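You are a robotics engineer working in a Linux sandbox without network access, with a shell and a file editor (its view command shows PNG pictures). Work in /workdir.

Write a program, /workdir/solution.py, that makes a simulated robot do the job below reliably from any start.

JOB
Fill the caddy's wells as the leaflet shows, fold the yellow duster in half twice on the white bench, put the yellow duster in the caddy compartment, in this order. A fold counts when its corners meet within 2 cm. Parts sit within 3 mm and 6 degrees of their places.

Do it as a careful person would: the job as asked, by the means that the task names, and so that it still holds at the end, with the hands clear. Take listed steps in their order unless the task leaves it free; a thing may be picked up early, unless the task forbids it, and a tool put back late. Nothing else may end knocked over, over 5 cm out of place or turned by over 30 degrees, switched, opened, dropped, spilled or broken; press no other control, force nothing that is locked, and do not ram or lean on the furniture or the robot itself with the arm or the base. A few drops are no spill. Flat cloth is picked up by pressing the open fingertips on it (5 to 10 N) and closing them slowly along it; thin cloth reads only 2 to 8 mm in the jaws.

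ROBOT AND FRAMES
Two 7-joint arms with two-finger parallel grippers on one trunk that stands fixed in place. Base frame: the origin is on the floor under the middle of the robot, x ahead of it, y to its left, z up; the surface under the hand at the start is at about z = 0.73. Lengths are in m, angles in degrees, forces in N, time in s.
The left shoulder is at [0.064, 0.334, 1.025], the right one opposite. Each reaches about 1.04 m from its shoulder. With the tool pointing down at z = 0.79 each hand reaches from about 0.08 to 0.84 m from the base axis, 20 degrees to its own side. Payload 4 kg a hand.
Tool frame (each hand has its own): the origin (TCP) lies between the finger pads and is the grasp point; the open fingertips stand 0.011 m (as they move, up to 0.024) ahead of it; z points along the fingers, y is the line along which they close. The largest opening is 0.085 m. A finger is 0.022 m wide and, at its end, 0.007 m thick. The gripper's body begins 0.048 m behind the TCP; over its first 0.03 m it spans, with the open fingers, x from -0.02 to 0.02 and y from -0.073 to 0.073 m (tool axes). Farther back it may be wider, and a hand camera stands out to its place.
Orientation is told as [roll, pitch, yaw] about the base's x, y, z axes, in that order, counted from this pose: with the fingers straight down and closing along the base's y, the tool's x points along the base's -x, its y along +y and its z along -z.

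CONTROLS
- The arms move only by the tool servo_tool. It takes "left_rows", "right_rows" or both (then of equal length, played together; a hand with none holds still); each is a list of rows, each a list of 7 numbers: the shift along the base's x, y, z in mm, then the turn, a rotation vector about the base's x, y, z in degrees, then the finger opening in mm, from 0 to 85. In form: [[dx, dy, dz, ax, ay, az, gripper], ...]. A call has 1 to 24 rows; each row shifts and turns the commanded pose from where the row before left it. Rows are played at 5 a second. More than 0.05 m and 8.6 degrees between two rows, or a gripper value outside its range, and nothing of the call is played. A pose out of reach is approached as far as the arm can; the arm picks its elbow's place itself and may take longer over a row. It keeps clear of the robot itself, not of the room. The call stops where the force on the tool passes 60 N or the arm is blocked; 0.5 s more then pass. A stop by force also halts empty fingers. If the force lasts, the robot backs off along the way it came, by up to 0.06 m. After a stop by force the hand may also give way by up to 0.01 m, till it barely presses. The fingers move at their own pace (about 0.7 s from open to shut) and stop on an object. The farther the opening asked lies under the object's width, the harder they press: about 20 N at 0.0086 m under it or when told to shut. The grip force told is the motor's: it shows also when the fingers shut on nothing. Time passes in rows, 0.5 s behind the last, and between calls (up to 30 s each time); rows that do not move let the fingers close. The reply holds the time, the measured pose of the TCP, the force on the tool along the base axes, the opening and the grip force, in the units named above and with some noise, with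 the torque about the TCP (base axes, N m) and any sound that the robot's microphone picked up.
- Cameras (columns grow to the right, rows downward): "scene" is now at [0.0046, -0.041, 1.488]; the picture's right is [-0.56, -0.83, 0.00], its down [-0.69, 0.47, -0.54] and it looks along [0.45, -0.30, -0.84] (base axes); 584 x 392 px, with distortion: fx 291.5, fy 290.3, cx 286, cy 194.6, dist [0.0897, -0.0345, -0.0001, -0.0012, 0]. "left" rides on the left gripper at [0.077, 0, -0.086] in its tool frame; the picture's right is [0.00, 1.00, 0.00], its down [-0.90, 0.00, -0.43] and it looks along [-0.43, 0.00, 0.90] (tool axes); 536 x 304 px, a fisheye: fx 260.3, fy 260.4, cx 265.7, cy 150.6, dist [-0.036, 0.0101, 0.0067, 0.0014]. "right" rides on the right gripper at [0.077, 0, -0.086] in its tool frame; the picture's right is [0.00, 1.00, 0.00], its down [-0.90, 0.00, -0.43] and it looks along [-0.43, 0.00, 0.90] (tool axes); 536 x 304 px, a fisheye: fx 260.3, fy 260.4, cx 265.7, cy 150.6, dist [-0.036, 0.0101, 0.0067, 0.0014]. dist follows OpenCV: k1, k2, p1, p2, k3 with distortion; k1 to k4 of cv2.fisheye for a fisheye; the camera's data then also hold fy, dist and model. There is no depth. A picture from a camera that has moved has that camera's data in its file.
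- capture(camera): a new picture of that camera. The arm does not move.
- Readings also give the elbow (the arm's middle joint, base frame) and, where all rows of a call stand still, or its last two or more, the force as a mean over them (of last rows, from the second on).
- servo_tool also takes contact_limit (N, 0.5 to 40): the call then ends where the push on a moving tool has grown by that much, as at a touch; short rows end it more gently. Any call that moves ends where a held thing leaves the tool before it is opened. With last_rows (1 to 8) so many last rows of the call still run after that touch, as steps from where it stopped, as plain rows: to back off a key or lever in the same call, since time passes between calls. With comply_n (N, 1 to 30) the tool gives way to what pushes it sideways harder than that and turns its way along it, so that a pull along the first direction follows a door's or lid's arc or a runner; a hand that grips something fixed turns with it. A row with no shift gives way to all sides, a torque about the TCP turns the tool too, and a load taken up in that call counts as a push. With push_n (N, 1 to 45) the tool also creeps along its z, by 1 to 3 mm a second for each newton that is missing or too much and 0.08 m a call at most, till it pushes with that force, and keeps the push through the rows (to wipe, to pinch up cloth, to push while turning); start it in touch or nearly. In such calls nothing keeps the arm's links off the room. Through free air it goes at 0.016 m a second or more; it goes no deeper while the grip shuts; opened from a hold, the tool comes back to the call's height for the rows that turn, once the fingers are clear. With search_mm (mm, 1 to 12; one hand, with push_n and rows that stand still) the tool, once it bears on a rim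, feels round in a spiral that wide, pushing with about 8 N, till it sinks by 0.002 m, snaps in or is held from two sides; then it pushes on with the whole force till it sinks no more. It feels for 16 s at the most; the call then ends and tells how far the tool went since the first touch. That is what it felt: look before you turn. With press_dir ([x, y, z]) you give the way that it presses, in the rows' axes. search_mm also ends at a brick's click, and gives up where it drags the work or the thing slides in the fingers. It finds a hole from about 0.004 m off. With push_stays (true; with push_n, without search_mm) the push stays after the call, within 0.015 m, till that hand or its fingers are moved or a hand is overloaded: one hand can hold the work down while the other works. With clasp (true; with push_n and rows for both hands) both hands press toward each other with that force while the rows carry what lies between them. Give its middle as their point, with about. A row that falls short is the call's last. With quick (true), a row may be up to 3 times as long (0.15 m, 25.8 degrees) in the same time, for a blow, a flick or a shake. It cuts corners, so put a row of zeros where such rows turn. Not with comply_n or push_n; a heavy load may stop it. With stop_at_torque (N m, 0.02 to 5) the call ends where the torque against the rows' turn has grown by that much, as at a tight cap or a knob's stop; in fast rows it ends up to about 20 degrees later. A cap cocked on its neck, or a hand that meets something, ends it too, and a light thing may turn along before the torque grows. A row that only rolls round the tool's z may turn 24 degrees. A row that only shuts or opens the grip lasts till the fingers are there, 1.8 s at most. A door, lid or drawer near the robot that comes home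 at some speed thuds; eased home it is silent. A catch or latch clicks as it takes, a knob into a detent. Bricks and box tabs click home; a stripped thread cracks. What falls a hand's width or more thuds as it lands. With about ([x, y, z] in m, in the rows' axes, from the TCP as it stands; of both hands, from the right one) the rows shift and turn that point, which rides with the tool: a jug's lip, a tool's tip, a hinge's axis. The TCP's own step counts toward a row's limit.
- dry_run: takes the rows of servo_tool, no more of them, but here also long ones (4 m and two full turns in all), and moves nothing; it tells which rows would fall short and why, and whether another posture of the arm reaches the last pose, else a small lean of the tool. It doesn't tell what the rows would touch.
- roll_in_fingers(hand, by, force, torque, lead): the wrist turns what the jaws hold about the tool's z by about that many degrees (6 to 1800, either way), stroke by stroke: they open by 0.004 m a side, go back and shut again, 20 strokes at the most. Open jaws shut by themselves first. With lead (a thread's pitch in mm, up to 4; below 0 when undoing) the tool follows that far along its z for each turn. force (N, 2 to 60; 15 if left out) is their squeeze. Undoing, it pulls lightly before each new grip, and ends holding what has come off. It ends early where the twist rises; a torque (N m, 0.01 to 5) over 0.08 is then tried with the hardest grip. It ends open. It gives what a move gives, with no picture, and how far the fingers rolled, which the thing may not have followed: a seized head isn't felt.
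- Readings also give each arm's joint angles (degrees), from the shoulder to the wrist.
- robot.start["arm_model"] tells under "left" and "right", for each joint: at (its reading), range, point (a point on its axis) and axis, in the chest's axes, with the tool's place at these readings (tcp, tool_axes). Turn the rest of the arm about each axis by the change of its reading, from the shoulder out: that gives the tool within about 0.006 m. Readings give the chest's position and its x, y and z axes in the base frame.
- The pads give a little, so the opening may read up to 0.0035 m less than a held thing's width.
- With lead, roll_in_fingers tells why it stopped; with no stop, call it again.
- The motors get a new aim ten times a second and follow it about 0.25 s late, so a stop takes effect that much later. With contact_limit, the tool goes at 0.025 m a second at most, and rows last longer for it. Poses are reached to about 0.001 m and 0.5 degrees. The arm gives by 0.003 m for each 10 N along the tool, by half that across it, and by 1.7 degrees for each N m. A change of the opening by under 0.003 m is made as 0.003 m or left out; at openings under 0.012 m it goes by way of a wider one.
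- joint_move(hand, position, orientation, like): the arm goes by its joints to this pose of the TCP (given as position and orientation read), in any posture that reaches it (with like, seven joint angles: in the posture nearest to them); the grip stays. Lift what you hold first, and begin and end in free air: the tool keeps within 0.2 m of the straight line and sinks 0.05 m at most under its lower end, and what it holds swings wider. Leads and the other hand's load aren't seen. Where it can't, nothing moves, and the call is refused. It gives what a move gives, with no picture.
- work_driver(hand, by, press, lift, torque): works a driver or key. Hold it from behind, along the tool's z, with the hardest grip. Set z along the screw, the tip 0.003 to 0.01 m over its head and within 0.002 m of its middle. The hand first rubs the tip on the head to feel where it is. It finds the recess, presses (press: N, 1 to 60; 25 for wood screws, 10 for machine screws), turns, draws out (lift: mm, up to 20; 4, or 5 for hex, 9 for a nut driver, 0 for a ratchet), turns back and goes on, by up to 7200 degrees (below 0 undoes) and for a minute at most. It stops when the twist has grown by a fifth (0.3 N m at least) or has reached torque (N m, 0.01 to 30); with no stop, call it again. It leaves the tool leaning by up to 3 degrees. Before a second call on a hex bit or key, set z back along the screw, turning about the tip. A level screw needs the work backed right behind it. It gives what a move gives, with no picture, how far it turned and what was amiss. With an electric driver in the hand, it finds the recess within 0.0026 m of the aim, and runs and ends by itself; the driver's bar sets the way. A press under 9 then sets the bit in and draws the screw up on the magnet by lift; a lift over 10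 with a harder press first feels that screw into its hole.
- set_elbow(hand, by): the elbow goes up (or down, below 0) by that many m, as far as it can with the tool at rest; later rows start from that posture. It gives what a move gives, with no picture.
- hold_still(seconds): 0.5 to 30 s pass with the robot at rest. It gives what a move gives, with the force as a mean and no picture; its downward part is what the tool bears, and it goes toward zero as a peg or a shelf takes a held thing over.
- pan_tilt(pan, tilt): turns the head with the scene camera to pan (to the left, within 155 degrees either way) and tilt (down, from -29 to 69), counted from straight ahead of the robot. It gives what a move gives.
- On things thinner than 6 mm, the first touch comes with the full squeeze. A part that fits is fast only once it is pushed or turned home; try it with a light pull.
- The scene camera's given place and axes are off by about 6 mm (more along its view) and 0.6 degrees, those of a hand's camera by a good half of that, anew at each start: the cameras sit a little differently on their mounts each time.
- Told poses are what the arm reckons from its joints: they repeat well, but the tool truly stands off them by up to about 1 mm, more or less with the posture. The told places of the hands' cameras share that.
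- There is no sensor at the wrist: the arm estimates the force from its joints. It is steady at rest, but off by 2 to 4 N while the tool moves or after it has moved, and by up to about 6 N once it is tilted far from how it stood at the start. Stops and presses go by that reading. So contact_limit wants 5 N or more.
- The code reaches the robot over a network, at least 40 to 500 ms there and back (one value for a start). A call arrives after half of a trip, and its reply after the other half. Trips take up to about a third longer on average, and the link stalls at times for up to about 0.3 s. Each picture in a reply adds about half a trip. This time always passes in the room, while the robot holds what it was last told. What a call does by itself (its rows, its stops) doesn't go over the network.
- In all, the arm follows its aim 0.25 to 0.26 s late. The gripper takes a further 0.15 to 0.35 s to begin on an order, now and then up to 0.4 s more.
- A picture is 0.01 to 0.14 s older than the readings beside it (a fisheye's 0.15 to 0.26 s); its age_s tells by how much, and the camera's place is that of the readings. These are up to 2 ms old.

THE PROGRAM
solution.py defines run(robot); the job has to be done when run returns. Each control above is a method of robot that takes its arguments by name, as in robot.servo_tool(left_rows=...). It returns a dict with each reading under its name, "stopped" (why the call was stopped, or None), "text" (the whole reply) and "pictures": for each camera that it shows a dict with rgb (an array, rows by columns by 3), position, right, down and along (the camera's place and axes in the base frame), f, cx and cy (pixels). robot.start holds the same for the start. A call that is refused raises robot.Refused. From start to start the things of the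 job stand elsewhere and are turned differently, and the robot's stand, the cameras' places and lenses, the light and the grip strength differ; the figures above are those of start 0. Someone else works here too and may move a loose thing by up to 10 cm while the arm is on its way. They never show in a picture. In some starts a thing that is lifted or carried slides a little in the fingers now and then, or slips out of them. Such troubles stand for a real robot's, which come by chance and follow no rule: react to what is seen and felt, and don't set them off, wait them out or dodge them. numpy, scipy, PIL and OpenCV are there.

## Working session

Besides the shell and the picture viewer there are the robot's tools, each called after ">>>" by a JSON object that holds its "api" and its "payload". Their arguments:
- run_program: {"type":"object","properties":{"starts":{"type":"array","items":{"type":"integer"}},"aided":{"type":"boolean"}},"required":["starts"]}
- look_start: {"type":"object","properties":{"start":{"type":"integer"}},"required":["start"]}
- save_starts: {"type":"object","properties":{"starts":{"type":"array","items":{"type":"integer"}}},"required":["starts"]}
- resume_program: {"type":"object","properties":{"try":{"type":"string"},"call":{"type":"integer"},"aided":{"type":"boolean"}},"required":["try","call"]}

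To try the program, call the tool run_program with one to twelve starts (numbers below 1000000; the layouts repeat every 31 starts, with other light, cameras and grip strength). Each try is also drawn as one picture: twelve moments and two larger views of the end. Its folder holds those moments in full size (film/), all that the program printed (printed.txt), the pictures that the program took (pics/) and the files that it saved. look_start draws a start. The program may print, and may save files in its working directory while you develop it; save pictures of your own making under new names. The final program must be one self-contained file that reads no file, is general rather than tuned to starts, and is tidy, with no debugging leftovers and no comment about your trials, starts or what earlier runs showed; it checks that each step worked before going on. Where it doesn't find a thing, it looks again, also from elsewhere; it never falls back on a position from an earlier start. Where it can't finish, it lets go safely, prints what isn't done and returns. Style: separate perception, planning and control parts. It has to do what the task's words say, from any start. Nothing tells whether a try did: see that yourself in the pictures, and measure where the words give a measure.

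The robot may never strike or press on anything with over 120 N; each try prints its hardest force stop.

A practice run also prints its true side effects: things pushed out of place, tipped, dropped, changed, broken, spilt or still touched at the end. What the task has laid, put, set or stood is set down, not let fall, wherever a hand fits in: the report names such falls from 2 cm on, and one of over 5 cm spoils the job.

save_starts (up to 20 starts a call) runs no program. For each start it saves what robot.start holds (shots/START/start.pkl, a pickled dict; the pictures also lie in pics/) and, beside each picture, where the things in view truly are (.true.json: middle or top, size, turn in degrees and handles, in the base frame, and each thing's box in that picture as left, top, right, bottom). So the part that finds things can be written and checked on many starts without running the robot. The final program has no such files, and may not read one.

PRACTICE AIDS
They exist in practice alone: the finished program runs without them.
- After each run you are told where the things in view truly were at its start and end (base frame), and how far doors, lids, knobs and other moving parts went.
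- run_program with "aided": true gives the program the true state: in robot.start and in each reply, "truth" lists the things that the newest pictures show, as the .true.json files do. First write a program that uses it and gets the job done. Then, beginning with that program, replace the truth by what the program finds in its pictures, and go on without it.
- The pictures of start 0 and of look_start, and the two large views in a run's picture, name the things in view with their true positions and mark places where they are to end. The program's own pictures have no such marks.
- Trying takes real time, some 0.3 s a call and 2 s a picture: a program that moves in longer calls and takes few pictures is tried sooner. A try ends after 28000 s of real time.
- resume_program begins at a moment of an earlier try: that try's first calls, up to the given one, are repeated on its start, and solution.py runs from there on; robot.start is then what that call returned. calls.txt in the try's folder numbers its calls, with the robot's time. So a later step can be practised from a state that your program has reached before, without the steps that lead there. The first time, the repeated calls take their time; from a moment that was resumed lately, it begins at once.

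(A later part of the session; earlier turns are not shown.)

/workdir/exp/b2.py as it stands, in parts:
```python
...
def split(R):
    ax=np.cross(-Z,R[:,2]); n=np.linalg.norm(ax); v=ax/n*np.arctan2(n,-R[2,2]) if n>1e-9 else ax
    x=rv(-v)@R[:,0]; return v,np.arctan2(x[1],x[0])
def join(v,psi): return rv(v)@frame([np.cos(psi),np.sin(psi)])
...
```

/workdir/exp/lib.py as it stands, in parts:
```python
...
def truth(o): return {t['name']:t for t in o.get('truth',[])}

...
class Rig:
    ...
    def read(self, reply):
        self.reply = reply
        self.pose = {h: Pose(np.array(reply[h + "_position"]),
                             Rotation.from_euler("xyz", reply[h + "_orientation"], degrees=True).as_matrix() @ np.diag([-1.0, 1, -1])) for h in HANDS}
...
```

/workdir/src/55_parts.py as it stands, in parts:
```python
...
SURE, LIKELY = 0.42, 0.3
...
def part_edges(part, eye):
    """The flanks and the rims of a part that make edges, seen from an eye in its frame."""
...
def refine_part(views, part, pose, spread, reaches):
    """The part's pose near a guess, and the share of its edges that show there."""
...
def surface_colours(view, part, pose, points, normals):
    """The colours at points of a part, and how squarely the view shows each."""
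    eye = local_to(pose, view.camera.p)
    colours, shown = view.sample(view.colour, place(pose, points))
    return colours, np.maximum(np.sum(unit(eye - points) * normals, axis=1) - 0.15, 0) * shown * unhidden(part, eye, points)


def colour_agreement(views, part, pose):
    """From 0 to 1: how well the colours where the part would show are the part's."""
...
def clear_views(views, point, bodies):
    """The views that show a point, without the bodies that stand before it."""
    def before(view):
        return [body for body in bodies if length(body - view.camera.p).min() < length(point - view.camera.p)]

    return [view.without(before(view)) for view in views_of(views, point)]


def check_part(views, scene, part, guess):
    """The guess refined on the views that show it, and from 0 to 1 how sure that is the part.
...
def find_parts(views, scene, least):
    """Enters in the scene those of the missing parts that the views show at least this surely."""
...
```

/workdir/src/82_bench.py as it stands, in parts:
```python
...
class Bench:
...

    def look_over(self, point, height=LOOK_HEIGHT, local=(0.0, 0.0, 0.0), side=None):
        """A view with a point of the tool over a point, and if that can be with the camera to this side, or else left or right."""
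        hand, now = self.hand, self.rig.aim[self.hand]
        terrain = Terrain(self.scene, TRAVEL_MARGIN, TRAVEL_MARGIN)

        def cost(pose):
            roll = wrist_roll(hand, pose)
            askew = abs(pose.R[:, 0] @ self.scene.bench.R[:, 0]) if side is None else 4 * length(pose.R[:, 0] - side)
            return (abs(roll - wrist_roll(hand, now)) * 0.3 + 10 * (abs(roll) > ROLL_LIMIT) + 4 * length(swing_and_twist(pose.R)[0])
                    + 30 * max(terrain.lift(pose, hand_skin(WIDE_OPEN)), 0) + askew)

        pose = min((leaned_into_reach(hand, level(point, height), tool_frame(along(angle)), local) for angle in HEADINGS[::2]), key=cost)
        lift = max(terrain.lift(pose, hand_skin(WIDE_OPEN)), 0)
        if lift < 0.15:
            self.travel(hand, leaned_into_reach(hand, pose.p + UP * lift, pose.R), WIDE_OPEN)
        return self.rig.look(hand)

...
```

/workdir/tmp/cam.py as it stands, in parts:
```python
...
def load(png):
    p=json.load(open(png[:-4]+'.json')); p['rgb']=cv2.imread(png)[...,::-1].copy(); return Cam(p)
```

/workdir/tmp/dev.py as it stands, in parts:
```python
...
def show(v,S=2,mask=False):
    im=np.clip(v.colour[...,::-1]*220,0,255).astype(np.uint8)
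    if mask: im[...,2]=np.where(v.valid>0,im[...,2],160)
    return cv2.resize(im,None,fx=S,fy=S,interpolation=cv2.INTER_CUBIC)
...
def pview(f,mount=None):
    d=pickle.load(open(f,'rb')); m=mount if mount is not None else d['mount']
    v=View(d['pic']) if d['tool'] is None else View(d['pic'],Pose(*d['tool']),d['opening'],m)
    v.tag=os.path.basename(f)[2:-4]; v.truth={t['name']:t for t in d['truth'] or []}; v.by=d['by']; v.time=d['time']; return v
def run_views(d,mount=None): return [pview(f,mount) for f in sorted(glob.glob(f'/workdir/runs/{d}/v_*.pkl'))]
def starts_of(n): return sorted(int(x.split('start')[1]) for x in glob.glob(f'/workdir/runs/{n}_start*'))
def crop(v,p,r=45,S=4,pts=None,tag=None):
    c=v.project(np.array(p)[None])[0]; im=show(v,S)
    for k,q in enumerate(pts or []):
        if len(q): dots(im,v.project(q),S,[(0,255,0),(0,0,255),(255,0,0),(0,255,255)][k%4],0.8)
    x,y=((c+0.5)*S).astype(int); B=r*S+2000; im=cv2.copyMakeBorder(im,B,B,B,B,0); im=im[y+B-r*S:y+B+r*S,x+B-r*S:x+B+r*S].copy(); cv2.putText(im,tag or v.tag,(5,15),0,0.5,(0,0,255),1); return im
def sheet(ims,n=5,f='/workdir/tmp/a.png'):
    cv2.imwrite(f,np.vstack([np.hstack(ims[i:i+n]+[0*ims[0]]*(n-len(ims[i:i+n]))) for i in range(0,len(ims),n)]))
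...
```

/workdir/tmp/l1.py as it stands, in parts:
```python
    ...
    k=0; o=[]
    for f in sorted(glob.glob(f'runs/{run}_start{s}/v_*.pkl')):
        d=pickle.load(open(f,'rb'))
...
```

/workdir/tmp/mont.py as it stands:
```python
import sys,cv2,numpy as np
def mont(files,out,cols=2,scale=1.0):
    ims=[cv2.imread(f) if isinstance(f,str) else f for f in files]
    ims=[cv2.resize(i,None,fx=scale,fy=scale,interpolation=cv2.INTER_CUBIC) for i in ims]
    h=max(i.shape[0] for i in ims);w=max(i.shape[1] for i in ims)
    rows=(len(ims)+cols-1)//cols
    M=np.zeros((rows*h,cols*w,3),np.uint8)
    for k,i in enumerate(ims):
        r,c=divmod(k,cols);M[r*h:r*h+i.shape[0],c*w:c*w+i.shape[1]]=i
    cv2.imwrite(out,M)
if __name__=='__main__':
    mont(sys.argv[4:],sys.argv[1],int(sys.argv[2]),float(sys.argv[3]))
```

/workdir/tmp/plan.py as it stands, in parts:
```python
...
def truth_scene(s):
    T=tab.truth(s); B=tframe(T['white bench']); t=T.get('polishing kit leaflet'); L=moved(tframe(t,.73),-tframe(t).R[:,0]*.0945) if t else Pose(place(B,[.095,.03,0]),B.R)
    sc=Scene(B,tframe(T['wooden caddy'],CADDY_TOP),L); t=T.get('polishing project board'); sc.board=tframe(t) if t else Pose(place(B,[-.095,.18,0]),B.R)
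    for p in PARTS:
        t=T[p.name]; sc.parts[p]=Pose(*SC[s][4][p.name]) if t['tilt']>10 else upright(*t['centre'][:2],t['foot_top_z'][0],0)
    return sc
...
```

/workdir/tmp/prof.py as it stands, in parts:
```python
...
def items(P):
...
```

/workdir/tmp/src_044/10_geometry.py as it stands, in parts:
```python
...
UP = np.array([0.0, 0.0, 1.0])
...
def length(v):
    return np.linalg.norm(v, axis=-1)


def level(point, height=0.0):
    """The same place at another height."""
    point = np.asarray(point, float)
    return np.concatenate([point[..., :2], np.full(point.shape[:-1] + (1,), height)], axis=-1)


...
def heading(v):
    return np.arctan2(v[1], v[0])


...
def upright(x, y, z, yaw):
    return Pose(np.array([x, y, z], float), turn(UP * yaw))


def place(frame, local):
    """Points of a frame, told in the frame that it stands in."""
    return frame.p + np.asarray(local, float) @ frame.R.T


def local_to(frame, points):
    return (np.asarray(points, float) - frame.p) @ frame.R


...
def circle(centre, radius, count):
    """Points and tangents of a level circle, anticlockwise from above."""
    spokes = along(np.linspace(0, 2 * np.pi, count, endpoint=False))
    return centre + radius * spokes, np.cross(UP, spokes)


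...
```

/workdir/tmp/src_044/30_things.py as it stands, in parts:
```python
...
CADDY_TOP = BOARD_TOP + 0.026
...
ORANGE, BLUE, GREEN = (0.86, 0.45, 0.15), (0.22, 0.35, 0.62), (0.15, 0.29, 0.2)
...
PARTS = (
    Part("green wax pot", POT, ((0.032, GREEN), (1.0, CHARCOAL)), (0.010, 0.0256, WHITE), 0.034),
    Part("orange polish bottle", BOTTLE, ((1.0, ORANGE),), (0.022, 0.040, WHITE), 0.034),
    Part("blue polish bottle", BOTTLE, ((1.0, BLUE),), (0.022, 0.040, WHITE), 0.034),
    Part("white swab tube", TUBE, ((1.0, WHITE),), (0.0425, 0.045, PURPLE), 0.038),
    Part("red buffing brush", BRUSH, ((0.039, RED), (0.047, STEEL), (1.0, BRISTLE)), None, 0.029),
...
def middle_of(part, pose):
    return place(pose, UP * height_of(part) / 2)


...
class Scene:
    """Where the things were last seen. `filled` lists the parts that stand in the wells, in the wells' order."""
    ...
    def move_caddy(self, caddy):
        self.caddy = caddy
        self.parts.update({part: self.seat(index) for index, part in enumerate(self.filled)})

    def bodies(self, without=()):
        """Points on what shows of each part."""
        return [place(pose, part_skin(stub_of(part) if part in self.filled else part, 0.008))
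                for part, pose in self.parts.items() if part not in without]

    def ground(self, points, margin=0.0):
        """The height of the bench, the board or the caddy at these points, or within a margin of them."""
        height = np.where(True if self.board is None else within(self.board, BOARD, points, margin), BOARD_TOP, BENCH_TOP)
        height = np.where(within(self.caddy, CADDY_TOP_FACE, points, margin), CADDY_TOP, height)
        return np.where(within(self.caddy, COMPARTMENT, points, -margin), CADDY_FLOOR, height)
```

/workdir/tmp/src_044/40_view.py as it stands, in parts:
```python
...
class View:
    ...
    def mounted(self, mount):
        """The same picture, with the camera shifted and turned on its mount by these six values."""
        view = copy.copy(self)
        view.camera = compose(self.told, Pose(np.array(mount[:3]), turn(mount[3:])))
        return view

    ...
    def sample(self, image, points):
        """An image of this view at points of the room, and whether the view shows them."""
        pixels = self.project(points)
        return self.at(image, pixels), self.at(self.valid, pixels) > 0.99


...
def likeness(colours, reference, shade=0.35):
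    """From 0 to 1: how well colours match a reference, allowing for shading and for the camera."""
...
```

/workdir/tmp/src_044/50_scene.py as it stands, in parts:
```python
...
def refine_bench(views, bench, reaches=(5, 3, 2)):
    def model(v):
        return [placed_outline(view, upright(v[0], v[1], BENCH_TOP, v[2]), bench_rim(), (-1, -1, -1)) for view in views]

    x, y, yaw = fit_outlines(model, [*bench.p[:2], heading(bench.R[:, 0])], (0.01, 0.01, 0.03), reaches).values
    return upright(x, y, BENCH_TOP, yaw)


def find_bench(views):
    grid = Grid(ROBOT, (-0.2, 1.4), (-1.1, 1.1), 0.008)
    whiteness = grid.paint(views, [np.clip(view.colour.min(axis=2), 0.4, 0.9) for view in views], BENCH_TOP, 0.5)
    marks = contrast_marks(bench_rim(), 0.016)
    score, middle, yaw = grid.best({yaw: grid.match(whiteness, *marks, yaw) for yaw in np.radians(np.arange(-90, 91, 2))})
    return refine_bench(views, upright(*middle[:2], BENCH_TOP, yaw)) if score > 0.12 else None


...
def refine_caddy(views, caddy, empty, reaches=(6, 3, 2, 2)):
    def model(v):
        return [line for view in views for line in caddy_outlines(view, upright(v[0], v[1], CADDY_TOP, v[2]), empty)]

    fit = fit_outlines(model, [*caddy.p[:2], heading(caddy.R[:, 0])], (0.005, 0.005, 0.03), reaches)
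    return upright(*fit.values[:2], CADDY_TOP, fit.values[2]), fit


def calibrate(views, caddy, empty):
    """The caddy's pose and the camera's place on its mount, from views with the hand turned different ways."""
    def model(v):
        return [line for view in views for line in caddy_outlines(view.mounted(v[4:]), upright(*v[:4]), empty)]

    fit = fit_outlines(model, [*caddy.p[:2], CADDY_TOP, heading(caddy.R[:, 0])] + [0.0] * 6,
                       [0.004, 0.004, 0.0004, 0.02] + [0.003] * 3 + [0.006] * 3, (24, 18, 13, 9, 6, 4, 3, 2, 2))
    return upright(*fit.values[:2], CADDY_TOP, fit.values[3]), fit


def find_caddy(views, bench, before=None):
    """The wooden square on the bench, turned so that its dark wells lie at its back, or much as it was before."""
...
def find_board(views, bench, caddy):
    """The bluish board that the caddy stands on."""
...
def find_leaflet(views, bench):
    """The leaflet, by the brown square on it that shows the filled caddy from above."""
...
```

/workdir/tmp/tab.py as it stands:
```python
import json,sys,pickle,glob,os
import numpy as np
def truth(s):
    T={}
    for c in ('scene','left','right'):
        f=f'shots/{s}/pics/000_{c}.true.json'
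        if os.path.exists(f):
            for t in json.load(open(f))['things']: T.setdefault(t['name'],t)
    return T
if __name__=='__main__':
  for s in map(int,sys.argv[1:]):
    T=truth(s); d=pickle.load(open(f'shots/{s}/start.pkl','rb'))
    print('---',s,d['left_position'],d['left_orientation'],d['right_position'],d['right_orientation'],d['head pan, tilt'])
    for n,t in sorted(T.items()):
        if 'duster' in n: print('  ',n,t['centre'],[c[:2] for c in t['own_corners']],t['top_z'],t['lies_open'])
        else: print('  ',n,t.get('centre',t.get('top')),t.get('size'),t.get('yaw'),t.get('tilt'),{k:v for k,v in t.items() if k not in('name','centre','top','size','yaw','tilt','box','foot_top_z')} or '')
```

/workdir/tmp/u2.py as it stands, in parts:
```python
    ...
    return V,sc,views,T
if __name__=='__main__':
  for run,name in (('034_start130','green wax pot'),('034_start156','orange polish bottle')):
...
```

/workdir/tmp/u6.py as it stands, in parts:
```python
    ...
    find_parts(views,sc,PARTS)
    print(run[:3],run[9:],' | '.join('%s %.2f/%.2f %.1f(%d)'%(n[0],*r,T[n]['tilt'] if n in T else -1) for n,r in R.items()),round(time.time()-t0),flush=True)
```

View /workdir/tmp/a.png

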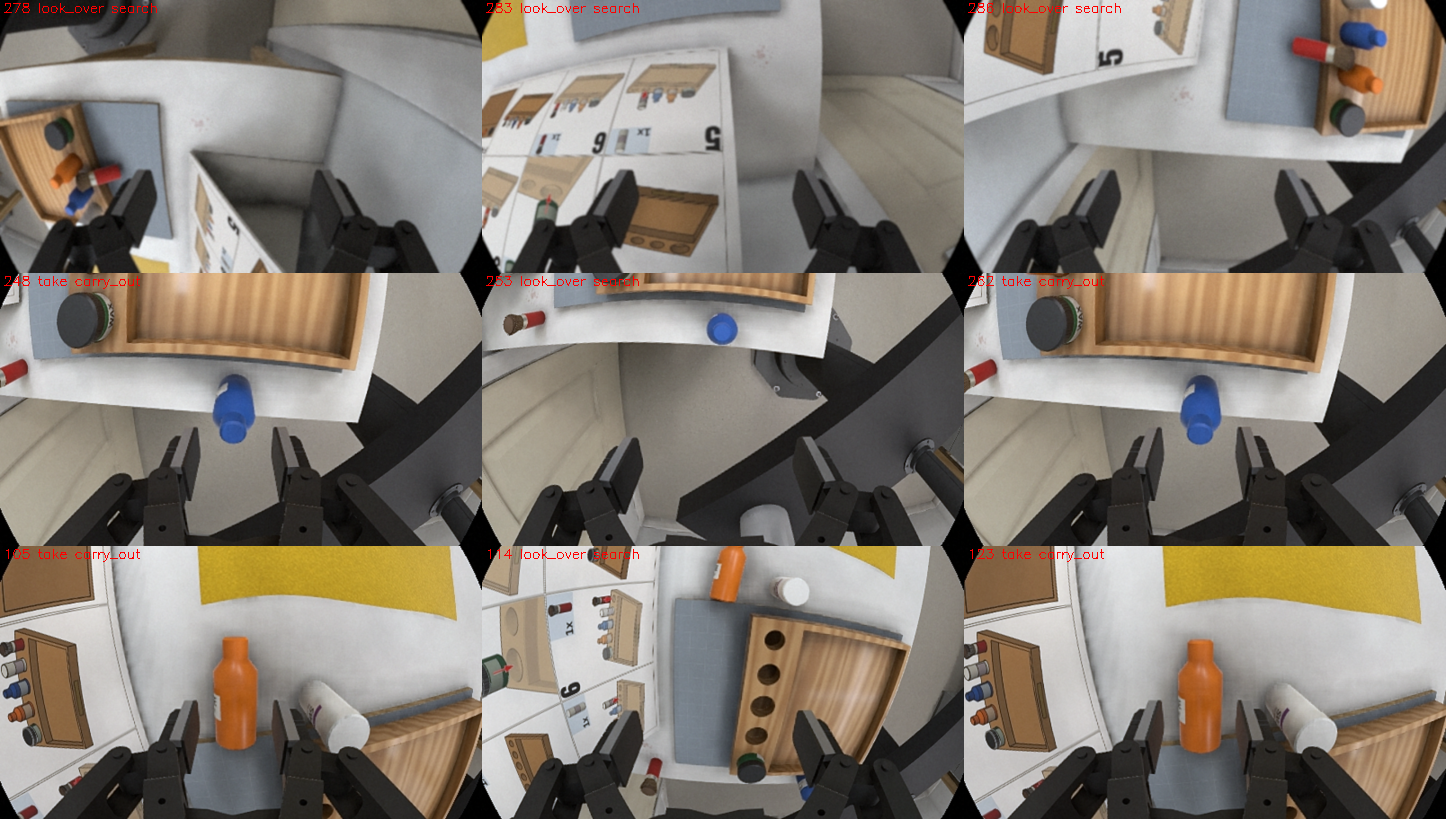

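```bash
cd /workdir && cat tmp/u2.py | head -30; cat > tmp/u3.py <<'E'
from plan import *
def replay(d):
    V=run_views(d); start=[v for v in V if v.tag.startswith('000')]; bench=find_bench(start); sc=Scene(bench,find_caddy(start,bench),find_leaflet(start,bench))
    cal=[v for v in V if v.by[1]=='calibrate'][:4]; sv=[v for v in V if 'survey' in v.by[1:4] and v.by[1]=='look_over']
    m=sv[0].camera; mount=pickle.load(open(f'runs/{d}/v_{sv[0].tag}.pkl','rb'))['mount']
    cal=[v.mounted(mount) for v in cal]; sc.move_caddy(refine_caddy(cal,sc.caddy,range(5))[0]); W=cal+sv
    sc.leaflet=find_leaflet(W,sc.bench) or sc.leaflet; sc.bench=refine_bench(W,sc.bench); sc.board=find_board(W,sc.bench,sc.caddy); find_parts(W,sc,SURE)
    return sc,{v.tag[:3]:v for v in V}
if __name__=='__main__':
    sc,V=replay('045_start460'); p=PARTS[2]; print(sc.board.p,np.degrees(heading(sc.board.R[:,0])),sc.parts[p].p,sc.ground(sc.parts[p].p),local_to(sc.board,sc.parts[p].p))
    sc.filled=list(PARTS[:2]); sc.move_caddy(sc.caddy)
    for k in('248','262'):
        for z in(.73,.739): print(k,z,check_part([V[k]],sc,p,upright(.369,.172,z,0))[1])
    del sc.parts[p]; find_parts([V['253'],V['256']],sc,.3); print(sc.parts[p].p,sc.parts[p].R[:,2])
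    sc,V=replay('045_start447'); p=PARTS[4]; sc.filled=list(PARTS[:4]); sc.move_caddy(upright(.458,-.043,CADDY_TOP,np.radians(53))); del sc.parts[p]
    find_parts([V[k] for k in('278','283','286')],sc,SURE); q=sc.parts[p]; print(middle_of(p,q),q.R[:,2],np.degrees(np.arccos(q.R[2,2])))
    pickle.dump((tuple(sc.bench),tuple(sc.caddy),tuple(sc.leaflet),tuple(sc.board),tuple(q)),open('tmp/s447.pkl','wb'))
E
python3 tmp/u3.py; cat src/50_scene.py | sed -n 75,125p
```

```text
from plan import *
def survey_of(run):
    V=run_views(run); S=[v for v in V if v.tool is not None and ('survey' in v.by or 'calibrate' in v.by)]
    first=[v for v in V if v.tag.startswith('000')]
    bench=find_bench(first); caddy=find_caddy(first,bench); leaflet=find_leaflet(first,bench)
    T={}
    for v in V[::-1]: T.update(v.truth)
    if caddy is None or leaflet is None:
        first+= [v for v in V if 'find_scene' in v.by[:3]]; bench=find_bench(first); caddy=find_caddy(first,bench); leaflet=find_leaflet(first,bench)
    sc=Scene(bench,caddy,leaflet)
    cal=[v for v in S if 'calibrate' in v.by[:3]][:4]; caddy,fit=calibrate(cal,caddy,range(5)); sc.caddy=caddy
    hand=cal[0].tag[4:]
    views=[v.mounted(fit.values[4:]) for v in cal]+[v for v in S if v not in cal and hand in v.tag and 'calibrate' not in v.by[:3]]
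    return V,sc,views,T
if __name__=='__main__':
  for run,name in (('034_start130','green wax pot'),('034_start156','orange polish bottle')):
    V,sc,views,T=survey_of(run); print(run,len(views),[v.by[2] for v in views]); views=views[:10]
    sc.leaflet=find_leaflet(views,sc.bench); sc.bench=refine_bench(views,sc.bench); sc.board=find_board(views,sc.bench,sc.caddy)
    print('board',sc.board.p,T['polishing project board']['centre'])
    _cp=check_part
    def cp(views,scene,part,guess):
        r=_cp(views,scene,part,guess); t=T[part.name]
        if part.name==name: print('  ',part.name[:5],np.round((middle_of(part,guess)-t['centre'])*1000),round(guess.R[2,2],2),'->',np.round((middle_of(part,r[0])-t['centre'])*1000),round(r[1],2))
        return r
    import dev; dev.check_part=cp
    find_parts(views,sc,PARTS); print({p.name:np.round((middle_of(p,q)-T[p.name]['centre'])*1000) for p,q in sc.parts.items()})
    dev.check_part=_cp
    part=[p for p in PARTS if p.name==name][0]; t=T[name]; g=upright(*t['centre'][:2],t['foot_top_z'][0],0)
    W=clear_views(views,place(g,UP*height_of(part)*.7),sc.bodies(without=[part]))
    print('truth',check_part(views,sc,part,g)[1],colour_agreement(W,part,g),[round(colour_agreement([v],part,g),2) for v in W],refine_part(W,part,g,(.002,.002,.004,.08,.08,1e-4),(3,2,2))[1])
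[0.5282 0.1098 0.739 ] 45.0685466409847 [0.3687 0.1705 0.73  ] 0.73 [-0.0697  0.1557 -0.009 ]
248 0.73 0.2620160562026197
248 0.739 0.1632853290885573
262 0.73 0.28097040510566623
262 0.739 0.21343222666399286
[0.3686 0.1718 0.7321] [ 0.093  -0.084   0.9921]
[0.5246 0.0698 0.7695] [-0.5414 -0.5482  0.6374] 50.398456350015195
def caddy_box(caddy):
    return place(caddy, joined(polygon(rectangle(*CADDY_TOP_FACE, z), 8) for z in (0.0, BOARD_TOP - CADDY_TOP))[0])


def find_board(views, bench, caddy):
    """The bluish board that the caddy stands on."""
    views = [view.without([caddy_box(caddy)]) for view in views]
    grid = Grid(Pose(caddy.p, bench.R), (-0.36, 0.36), (-0.33, 0.33), 0.004)
    blueness = [np.clip((view.colour[..., 2] / (view.colour[..., 0] + 0.02) - 1.07) / 0.05, -1, 1) for view in views]
    layer = grid.paint(views, blueness, BOARD_TOP)
    marks = lattice(*(np.arange(low + 0.002, high, 0.004) for low, high in BOARD), 0.0).reshape(-1, 3)
    _, middle, yaw = grid.best({yaw: grid.match(layer, marks, np.ones(len(marks)), yaw) - 1e6 * (length(grid.local) > 0.16)
                                for yaw in heading(bench.R[:, 0]) + np.radians(np.arange(-16, 17, 2))})

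    def model(v):
        return [placed_outline(view, upright(v[0], v[1], BOARD_TOP, v[2]), polygon(rectangle(*BOARD), 40), WHITE) for view in views]

    x, y, yaw = fit_outlines(model, [*middle[:2], yaw], (0.004, 0.004, 0.02), (6, 4, 3)).values
    return upright(x, y, BOARD_TOP, yaw)


def on_leaflet(left, up):
    """Points of the leaflet's face in its frame, whose origin is the middle of its foot."""
    left, up = np.broadcast_arrays(left, up)
    return np.stack([up * np.sin(LEAFLET_LEAN), left, up * np.cos(LEAFLET_LEAN)], axis=-1)


def plan_rim():
    corners = rectangle((-0.5, 0.5), (-0.5, 0.5)) * PLAN_SIDE
    return polygon(on_leaflet(PLAN_CENTRE[0] + corners[:, 1], PLAN_CENTRE[1] + corners[:, 0]), 12)


def refine_leaflet(views, leaflet):
    def model(v):
        return [placed_outline(view, upright(v[0], v[1], BENCH_TOP, v[2]), plan_rim(), WHITE) for view in views]

    x, y, yaw = fit_outlines(model, [*leaflet.p[:2], heading(leaflet.R[:, 0])], (0.01, 0.01, 0.01), (8, 5, 3, 2)).values
    return upright(x, y, BENCH_TOP, yaw)


def find_leaflet(views, bench):
    """The leaflet, by the brown square on it that shows the filled caddy from above."""
    spots = place(bench, lattice(np.arange(-0.02, 0.2, 0.006), np.arange(-0.15, 0.2, 0.006), 0.0))
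    ring = polygon(rectangle((-1, 1), (-1, 1)), 5)[0] * PLAN_SIDE / 2
    total = np.zeros(spots.shape[:2])
    for view in views:
        brown = likeness(view.colour, PLAN_BROWN, 0.15)
        for scale, weight in ((0.4, 0.5), (0.85, 0.5), (1.2, -1.0)):
            marks = on_leaflet(PLAN_CENTRE[0] + scale * ring[:, 1], PLAN_CENTRE[1] + scale * ring[:, 0]) @ bench.R.T
            values, shown = view.sample(brown, spots[:, :, None] + marks)
            total += weight * (values * shown).mean(axis=2)
```

```bash
cd /workdir && cat > tmp/u4.py <<'E'
from u3 import *
sc,V=replay('045_start460'); p=PARTS[2]; g=upright(.369,.172,.73,0)
for k in ('248','262'):
    v=V[k]; pose,share=refine_part([v],p,g,(.002,.002,.0004,.004,.004,1e-4),(7,4,3,2,2)); print(k,share,colour_agreement([v],p,pose),v.sample(v.colour,place(pose,[[0,0,.075]]))[0],v.grain)
    pts,tan=circle(UP*.048,.015,16); c,f=surface_colours(v,p,pose,pts,np.cross(tan,UP)); print(c[f>0].round(2).tolist(), likeness(c[f>0],BLUE,.5).round(2))
# colour agreement over all take views
for run in ('044','045','037'):
  for s in starts_of(run):
    o={}
    for f in sorted(glob.glob(f'runs/{run}_start{s}/v_*.pkl')):
        d=pickle.load(open(f,'rb'))
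        if d['by'][1]!='take': continue
        v=pview(f)
        for p in PARTS:
            t=v.truth.get(p.name)
            if t and t['tilt']<2 and length(level(v.tool.p-t['centre']))<0.02 and abs(t['foot_top_z'][0]-.747)>.001:
                g=upright(*t['centre'][:2],t['foot_top_z'][0],0); pose,share=refine_part([v],p,g,(.002,.002,.0004,.004,.004,1e-4),(7,4,3,2,2))
                o.setdefault(p.name[0],'%.2f/%.2f'%(share,colour_agreement([v],p,pose)))
    print(run,s,' '.join(k+' '+x for k,x in o.items()))
E
python3 tmp/u4.py
```

```text
248 0.9473684210526315 0.8528100212430797 [[0.2301 0.3813 0.7086]] 0.008930844
[[0.20999999344348907, 0.33000001311302185, 0.6000000238418579], [0.23000000417232513, 0.3700000047683716, 0.6600000262260437], [0.20999999344348907, 0.36000001430511475, 0.6700000166893005], [0.2199999988079071, 0.36000001430511475, 0.6700000166893005], [0.20000000298023224, 0.3499999940395355, 0.6399999856948853]] [0.99 0.99 0.91 0.95 0.91]
262 0.9013157894736842 0.8583536750254176 [[0.2374 0.3879 0.7159]] 0.00898802
[[0.23000000417232513, 0.36000001430511475, 0.6499999761581421], [0.2199999988079071, 0.3499999940395355, 0.6399999856948853], [0.20999999344348907, 0.36000001430511475, 0.6600000262260437], [0.20999999344348907, 0.36000001430511475, 0.6700000166893005], [0.20000000298023224, 0.3400000035762787, 0.6299999952316284]] [1.   0.98 0.94 0.92 0.95]
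044 372 g 0.81/0.61 o 0.89/0.71 b 0.84/0.91 w 0.62/0.72 r 0.81/0.65
044 375 g 0.67/0.62 o 0.75/0.32 b 0.83/0.67 w 0.72/0.71 r 0.69/0.74
044 376 g 0.78/0.76 o 0.85/0.58 b 0.91/0.90
044 380 g 0.71/0.76 o 0.82/0.41 b 0.72/0.84 w 0.60/0.78 r 0.85/0.67
044 382 g 0.74/0.71 o 0.88/0.36 b 0.91/0.81 w 0.72/0.79 r 0.86/0.62
044 384 g 0.80/0.68 o 0.83/0.33 b 0.80/0.87 w 0.88/0.79 r 0.82/0.52
044 386 g 0.76/0.66 o 0.79/0.37 b 0.84/0.91 w 0.71/0.72 r 0.74/0.65
044 389 g 0.71/0.74 o 0.83/0.46 b 0.90/0.87 w 0.82/0.92 r 0.73/0.77
044 395 g 0.66/0.76 o 0.82/0.45 w 0.77/0.63 r 0.79/0.64
044 396 g 0.77/0.67 o 0.73/0.42 b 0.93/0.87 w 0.72/0.58 r 0.73/0.73
044 397 g 0.76/0.74 o 0.89/0.66 b 0.88/0.91 w 0.72/0.82 r 0.73/0.66
044 402 g 0.60/0.68 o 0.72/0.34 b 0.73/0.66 w 0.85/0.89 r 0.78/0.66
045 435 o 0.87/0.46 b 0.82/0.86 w 0.82/0.75 r 0.83/0.73
045 436 g 0.69/0.69 b 0.87/0.86 w 0.72/0.86 r 0.68/0.59
045 439 g 0.68/0.69 o 0.84/0.34 b 0.80/0.73 w 0.59/0.65 r 0.77/0.75
045 440 g 0.72/0.82 b 0.80/0.86
045 441 g 0.78/0.41 o 0.84/0.82 b 0.77/0.67 w 0.80/0.92 r 0.90/0.56
045 447 g 0.76/0.76 o 0.80/0.72 b 0.75/0.91 w 0.79/0.88 r 0.71/0.63
045 450 g 0.60/0.77 o 0.84/0.81 b 0.88/0.92 w 0.95/0.72 r 0.80/0.71
045 453 g 0.75/0.62 o 0.82/0.37 b 0.75/0.57 w 0.48/0.65 r 0.73/0.46
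045 454 g 0.78/0.69 o 0.91/0.88 w 0.85/0.74 b 0.94/0.87 r 0.74/0.80
045 460 g 0.74/0.75 o 0.92/0.88 b 0.95/0.85
045 461 o 0.87/0.46 b 0.80/0.68 w 0.87/0.93
045 462 g 0.64/0.79 o 0.89/0.76 b 0.79/0.87 w 0.66/0.90 r 0.81/0.64
037 7 g 0.72/0.52 o 0.81/0.29 b 0.80/0.70 w 0.81/0.72 r 0.77/0.59
037 11 g 0.67/0.72 o 0.84/0.40 b 0.78/0.55 w 0.76/0.38 r 0.73/0.56
037 15 g 0.78/0.72 o 0.82/0.37 b 0.90/0.86 w 0.81/0.68 r 0.86/0.62
037 18 o 0.88/0.42 b 0.78/0.70 w 0.60/0.66 r 0.82/0.80
037 21 g 0.70/0.74 o 0.86/0.41 b 0.80/0.86 w 0.72/0.58 r 0.74/0.64
037 22 g 0.72/0.68 o 0.84/0.33 b 0.74/0.86 w 0.77/0.61 r 0.68/0.65
037 28 g 0.78/0.80 o 0.88/0.53 b 0.92/0.90 w 0.73/0.84 r 0.92/0.69
037 51 g 0.81/0.64 o 0.88/0.31 w 0.73/0.97 b 0.89/0.79 r 0.76/0.76
037 81 g 0.78/0.64 o 0.91/0.46 b 0.76/0.64 w 0.85/0.81 r 0.80/0.48
037 120 o 0.83/0.35 b 0.84/0.73 w 0.84/0.91
037 130 g 0.67/0.78 b 0.81/0.51 o 0.77/0.79 w 0.72/0.92 r 0.77/0.68
037 156 o 0.90/0.88 b 0.85/0.72 w 0.77/0.68 r 0.84/0.73
```

```bash
cd /workdir && grep SURVEY runs/045_start460/log.txt; cat > tmp/u4.py <<'E'
from u3 import *
sc,V=replay('045_start460'); p=PARTS[2]; g=upright(.369,.172,.73,0); sc.filled=list(PARTS[:2]); sc.move_caddy(sc.caddy)
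print({q.name:x.p for q,x in sc.parts.items()})
v=V['248']; w=clear_views([v],place(g,UP*.05),sc.bodies(without=[p]))[0]
pose,share=refine_part([w],p,g,(.002,.002,.0004,.004,.004,1e-4),(7,4,3,2,2)); print(share,colour_agreement([w],p,pose))
cv2.imwrite('tmp/a.png',show(w,1,True))
E
python3 tmp/u4.py
```

```text
  42.1 SURVEY ['g', 'o', 'b', 'w', 'r'] [0.9, 1.5, 1.6, 349.9, 2.1] [ 2.6349  3.8159 -2.3969 -6.0583 -1.9583 -0.2864]
{'green wax pot': array([0.4996, 0.207 , 0.747 ]), 'orange polish bottle': array([0.5365, 0.1704, 0.747 ]), 'blue polish bottle': array([0.3687, 0.1705, 0.73  ]), 'red buffing brush': array([0.5704, 0.351 , 0.73  ]), 'white swab tube': array([0.3593, 0.1811, 0.7293])}
0.9382716049382716 0.07766882717301764
```

View /workdir/tmp/a.png

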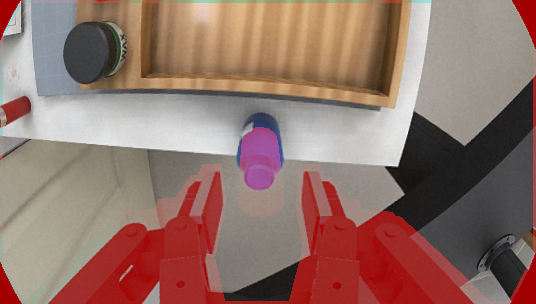

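```bash
cd /workdir && cat > tmp/u5.py <<'E'
from u3 import *
import dev
d=sys.argv[1]; sc,V=replay(d); T={}
for v in list(V.values())[::-1]: T.update(v.truth)
mount=pickle.load(open(f'runs/{d}/v_{[v for v in V.values() if v.by[1]=="look_over"][0].tag}.pkl','rb'))['mount']
W=[v.mounted(mount) for v in V.values() if v.by[1]=='calibrate'][:4]+[v for v in V.values() if 'survey' in v.by[1:4] and v.by[1]=='look_over']
p=PARTS[3]; del sc.parts[p]; t=T[p.name]; _cp=check_part
def cp(views,scene,part,guess):
    r=_cp(views,scene,part,guess); print('  ',np.round((middle_of(part,guess)-t['centre'])*1000),round(guess.R[2,2],2),'->',np.round((middle_of(part,r[0])-t['centre'])*1000),round(r[1],2)); return r
dev.check_part=cp; find_parts(W,sc,SURE)
g=upright(*t['centre'][:2],t['foot_top_z'][0],0); sc.parts.pop(p,None); print('truth',_cp(W,sc,p,g)[1],len(W))
C=clear_views(W,place(g,UP*.05),sc.bodies()); ims=[]
for v in C:
    print(v.tag,refine_part([v],p,g,(0.001, 0.001, 0.001, 0.02, 0.02, 1e-4), (4, 3, 2))[1],colour_agreement([v],p,g))
    ims.append(crop(v,place(g,UP*.035),45,3,[place(g,c[0]) for c in part_edges(p,local_to(g,v.camera.p))]))
sheet(ims,6)
E
python3 tmp/u5.py 045_start460; grep -h SURVEY runs/04[45]*/log.txt runs/037*/log.txt runs/034*/log.txt | awk -F'] ' '{print $2}' | tr '\n' ' '
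```

```text
   [ 1. -2.  0.] 1.0 -> [ 1. -2. -1.] 0.37
   [   3. -206.    0.] 1.0 -> [   5. -204.   -2.] 0.03
   [-320.  154.    0.] 1.0 -> [-316.  150.   -1.] 0.43
   [-171.  174.   17.] 1.0 -> [-171.  175.   15.] 0.05
   [-171.  174.   25.] 1.0 -> [-170.  174.   23.] 0.05
truth 0.3709588997211504 10
013_left 0.697841726618705 0.35022598397173477
022_left 0.43884892086330934 0.48253817168313257
016_left 0.7848101265822784 0.20194562378534686
025_left 0.8273381294964028 0.2344230101608283
033_left 0.3239130434782609 0.030619719647200824
[0.5, 0.7, 0.4, 0.5, 1.4 [1.0, 1.3, 0.7, 1.2, 1.6 [1.1, 0.6, 1.0, 0.9, 1.5 [1.0, 2.0, 1.6, 1.3, 1.9 [0.6, 0.7, 0.8, 0.5, 1.6 [1.3, 1.1, 0.6, 0.5, 1.8 [0.7, 1.0, 1.0, 0.5, 1.6 [0.7, 0.9, 1.7, 1.2, 1.5 [0.7, 1.5, 1.5, 0.9, 1.8 [1.4, 1.9, 1.6, 375.2, 1.8 [0.8, 1.3, 1.0, 0.9, 1.8 [0.9, 1.4, 0.4, 1.1, 1.5 [1.5, 1.0, 2.0, 1.4, 1.9 [0.7, 1.4, 1.6, 1.4, 1.4 [1.2, 1.3, 1.5, 1.6, 1.7 [0.4, 1.4, 0.4, 1.0, 1.5 [1.7, 0.6, 0.8, 0.9, 1.6 [0.8, 1.2, 1.1, 1.3, 2.0 [1.4, 1.3, 1.8, 1.1, 1.7 [1.2, 1.4, 1.4, 1.6, 2.0 [1.5, 1.1, 1.1, 2.0, 2.2 [0.9, 1.5, 1.6, 349.9, 2.1 [1.6, 1.0, 1.7, 0.5, 1.8 [0.4, 0.5, 0.7, 0.3, 1.5 [1.0, 1.2, 1.9, 1.1, 1.8 [0.8, 0.8, 0.4, 0.8, 1.7 [0.9, 0.9, 0.8, 0.9, 1.8 [0.5, 0.8, 0.7, 1.1, 1.5 [2.0, 2.0, 2.7, 2.0, 2.0 [2.9, 1.4, 2.5, 2.2, 2.4 [1.4, 1.5, 1.6, 1.6, 2.5 [1.8, 1.2, 1.3, 1.2, 1.8 [2.1, 2.2, 2.3, 2.5, 2.4 [1.8, 2.2, 2.9, 2.2, 1.7 [2.3, 1.9, 1.2, 0.9, 2.0 [0.8, 1.2, 0.6, 1.5, 1.7 [0.9, 0.9, 0.6, 0.9, 2.6 [0.3, 0.5, 0.4, 1.1, 1.5 [0.8, 1.5, 0.9, 1.2, 1.6 [1.6, 0.4, 0.8, 0.4, 1.5 [1.3, 1.7, 1.5, 1.8, 2.1 [0.6, 0.6, 0.5, 1.1, 1.8 [1.8, 2.1, 3.0, 2.0, 1.7 [1.8, 1.6, 0.6, 2.7, 1.8 [0.8, 1.3, 0.5, 1.4, 1.7 [0.8, 1.2, 0.7, 0.4, 1.5 
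```

View /workdir/tmp/a.png

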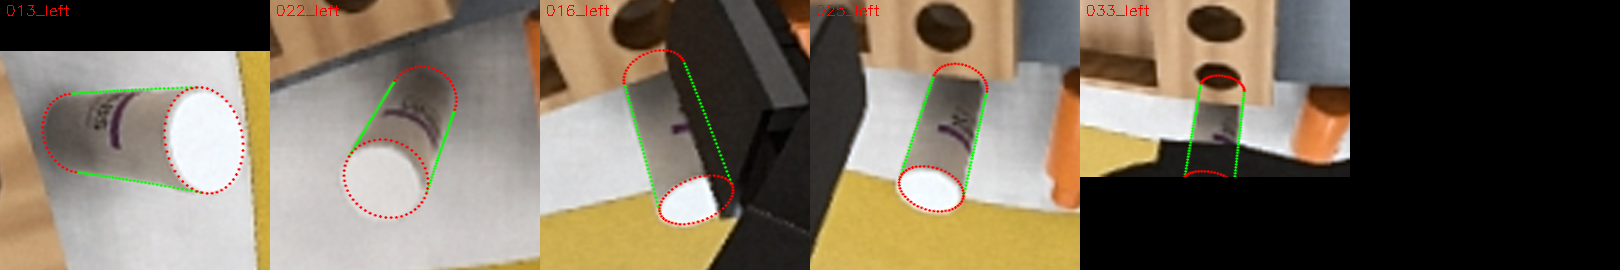

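```bash
cd /workdir && cat > tmp/u6.py <<'E'
from u3 import *
import dev
runs=[f'{r}_start{s}' for r in sys.argv[1:] for s in starts_of(r)]
for d in runs:
    F=sorted(glob.glob(f'runs/{d}/v_*.pkl'))[:22]; V=[pview(f) for f in F]; T={}
    for v in V[::-1]: T.update(v.truth)
    sv=[v for v in V if 'survey' in v.by[1:3] and v.by[1]=='look_over']; mount=pickle.load(open(f'runs/{d}/v_{sv[0].tag}.pkl','rb'))['mount']
    W=[v.mounted(mount) for v in V if v.by[1]=='calibrate'][:4]+sv
    s=int(d.split('start')[1])%31; sc=truth_scene(s); sc.parts={}; R={}; _cp=check_part
    def cp(views,scene,part,guess):
        r=_cp(views,scene,part,guess); ok=length(middle_of(part,r[0])-T[part.name]['centre'])<0.008
        if ok or not ('overlaps' in vars(dev) and dev.overlaps(scene,part,r[0])): R[part.name[0],ok]=max(R.get((part.name[0],ok),0),r[1])
        return r
    dev.check_part=cp; find_parts(W,sc,SURE); dev.check_part=_cp
    print(d,' '.join('%s %.2f/%.2f'%(c,R.get((c,True),0),R.get((c,False),0)) for c in 'gobwr'),flush=True)
E
(python3 tmp/u6.py 044 034 > tmp/u6a.txt &  python3 tmp/u6.py 045 037 > tmp/u6b.txt; wait); cat tmp/u6a.txt tmp/u6b.txt > tmp/u6_0.txt; cat > tmp/u6s.py <<'E'
import sys,re,numpy as np
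L=open(sys.argv[1]).read().strip().split('\n'); A=np.array([[float(x) for x in re.findall(r'\d\.\d\d',l)] for l in L])
for k,c in enumerate('gobwr'): print(c,'true lowest',np.sort(A[:,2*k])[:7],'false highest',np.sort(A[:,2*k+1])[::-1][:7])
for l,a in zip(L,A):
    if (a[::2]-a[1::2]).min()<0.15: print(l)
E
python3 tmp/u6s.py tmp/u6_0.txt
```

```text
g true lowest [0.41 0.45 0.47 0.47 0.48 0.49 0.49] false highest [0.31 0.19 0.19 0.18 0.15 0.15 0.15]
o true lowest [0.44 0.44 0.51 0.53 0.53 0.57 0.6 ] false highest [0.33 0.32 0.27 0.23 0.22 0.21 0.21]
b true lowest [0.5  0.54 0.54 0.64 0.65 0.67 0.67] false highest [0.28 0.28 0.28 0.28 0.27 0.27 0.24]
w true lowest [0.   0.37 0.42 0.52 0.55 0.57 0.57] false highest [0.54 0.44 0.43 0.41 0.41 0.37 0.35]
r true lowest [0.63 0.64 0.65 0.68 0.68 0.69 0.69] false highest [0.32 0.22 0.21 0.21 0.2  0.2  0.2 ]
044_start396 g 0.61/0.18 o 0.73/0.12 b 0.76/0.12 w 0.00/0.21 r 0.74/0.14
045_start460 g 0.58/0.15 o 0.53/0.12 b 0.75/0.19 w 0.37/0.23 r 0.79/0.14
037_start7 g 0.41/0.31 o 0.72/0.21 b 0.75/0.12 w 0.61/0.19 r 0.76/0.21
```

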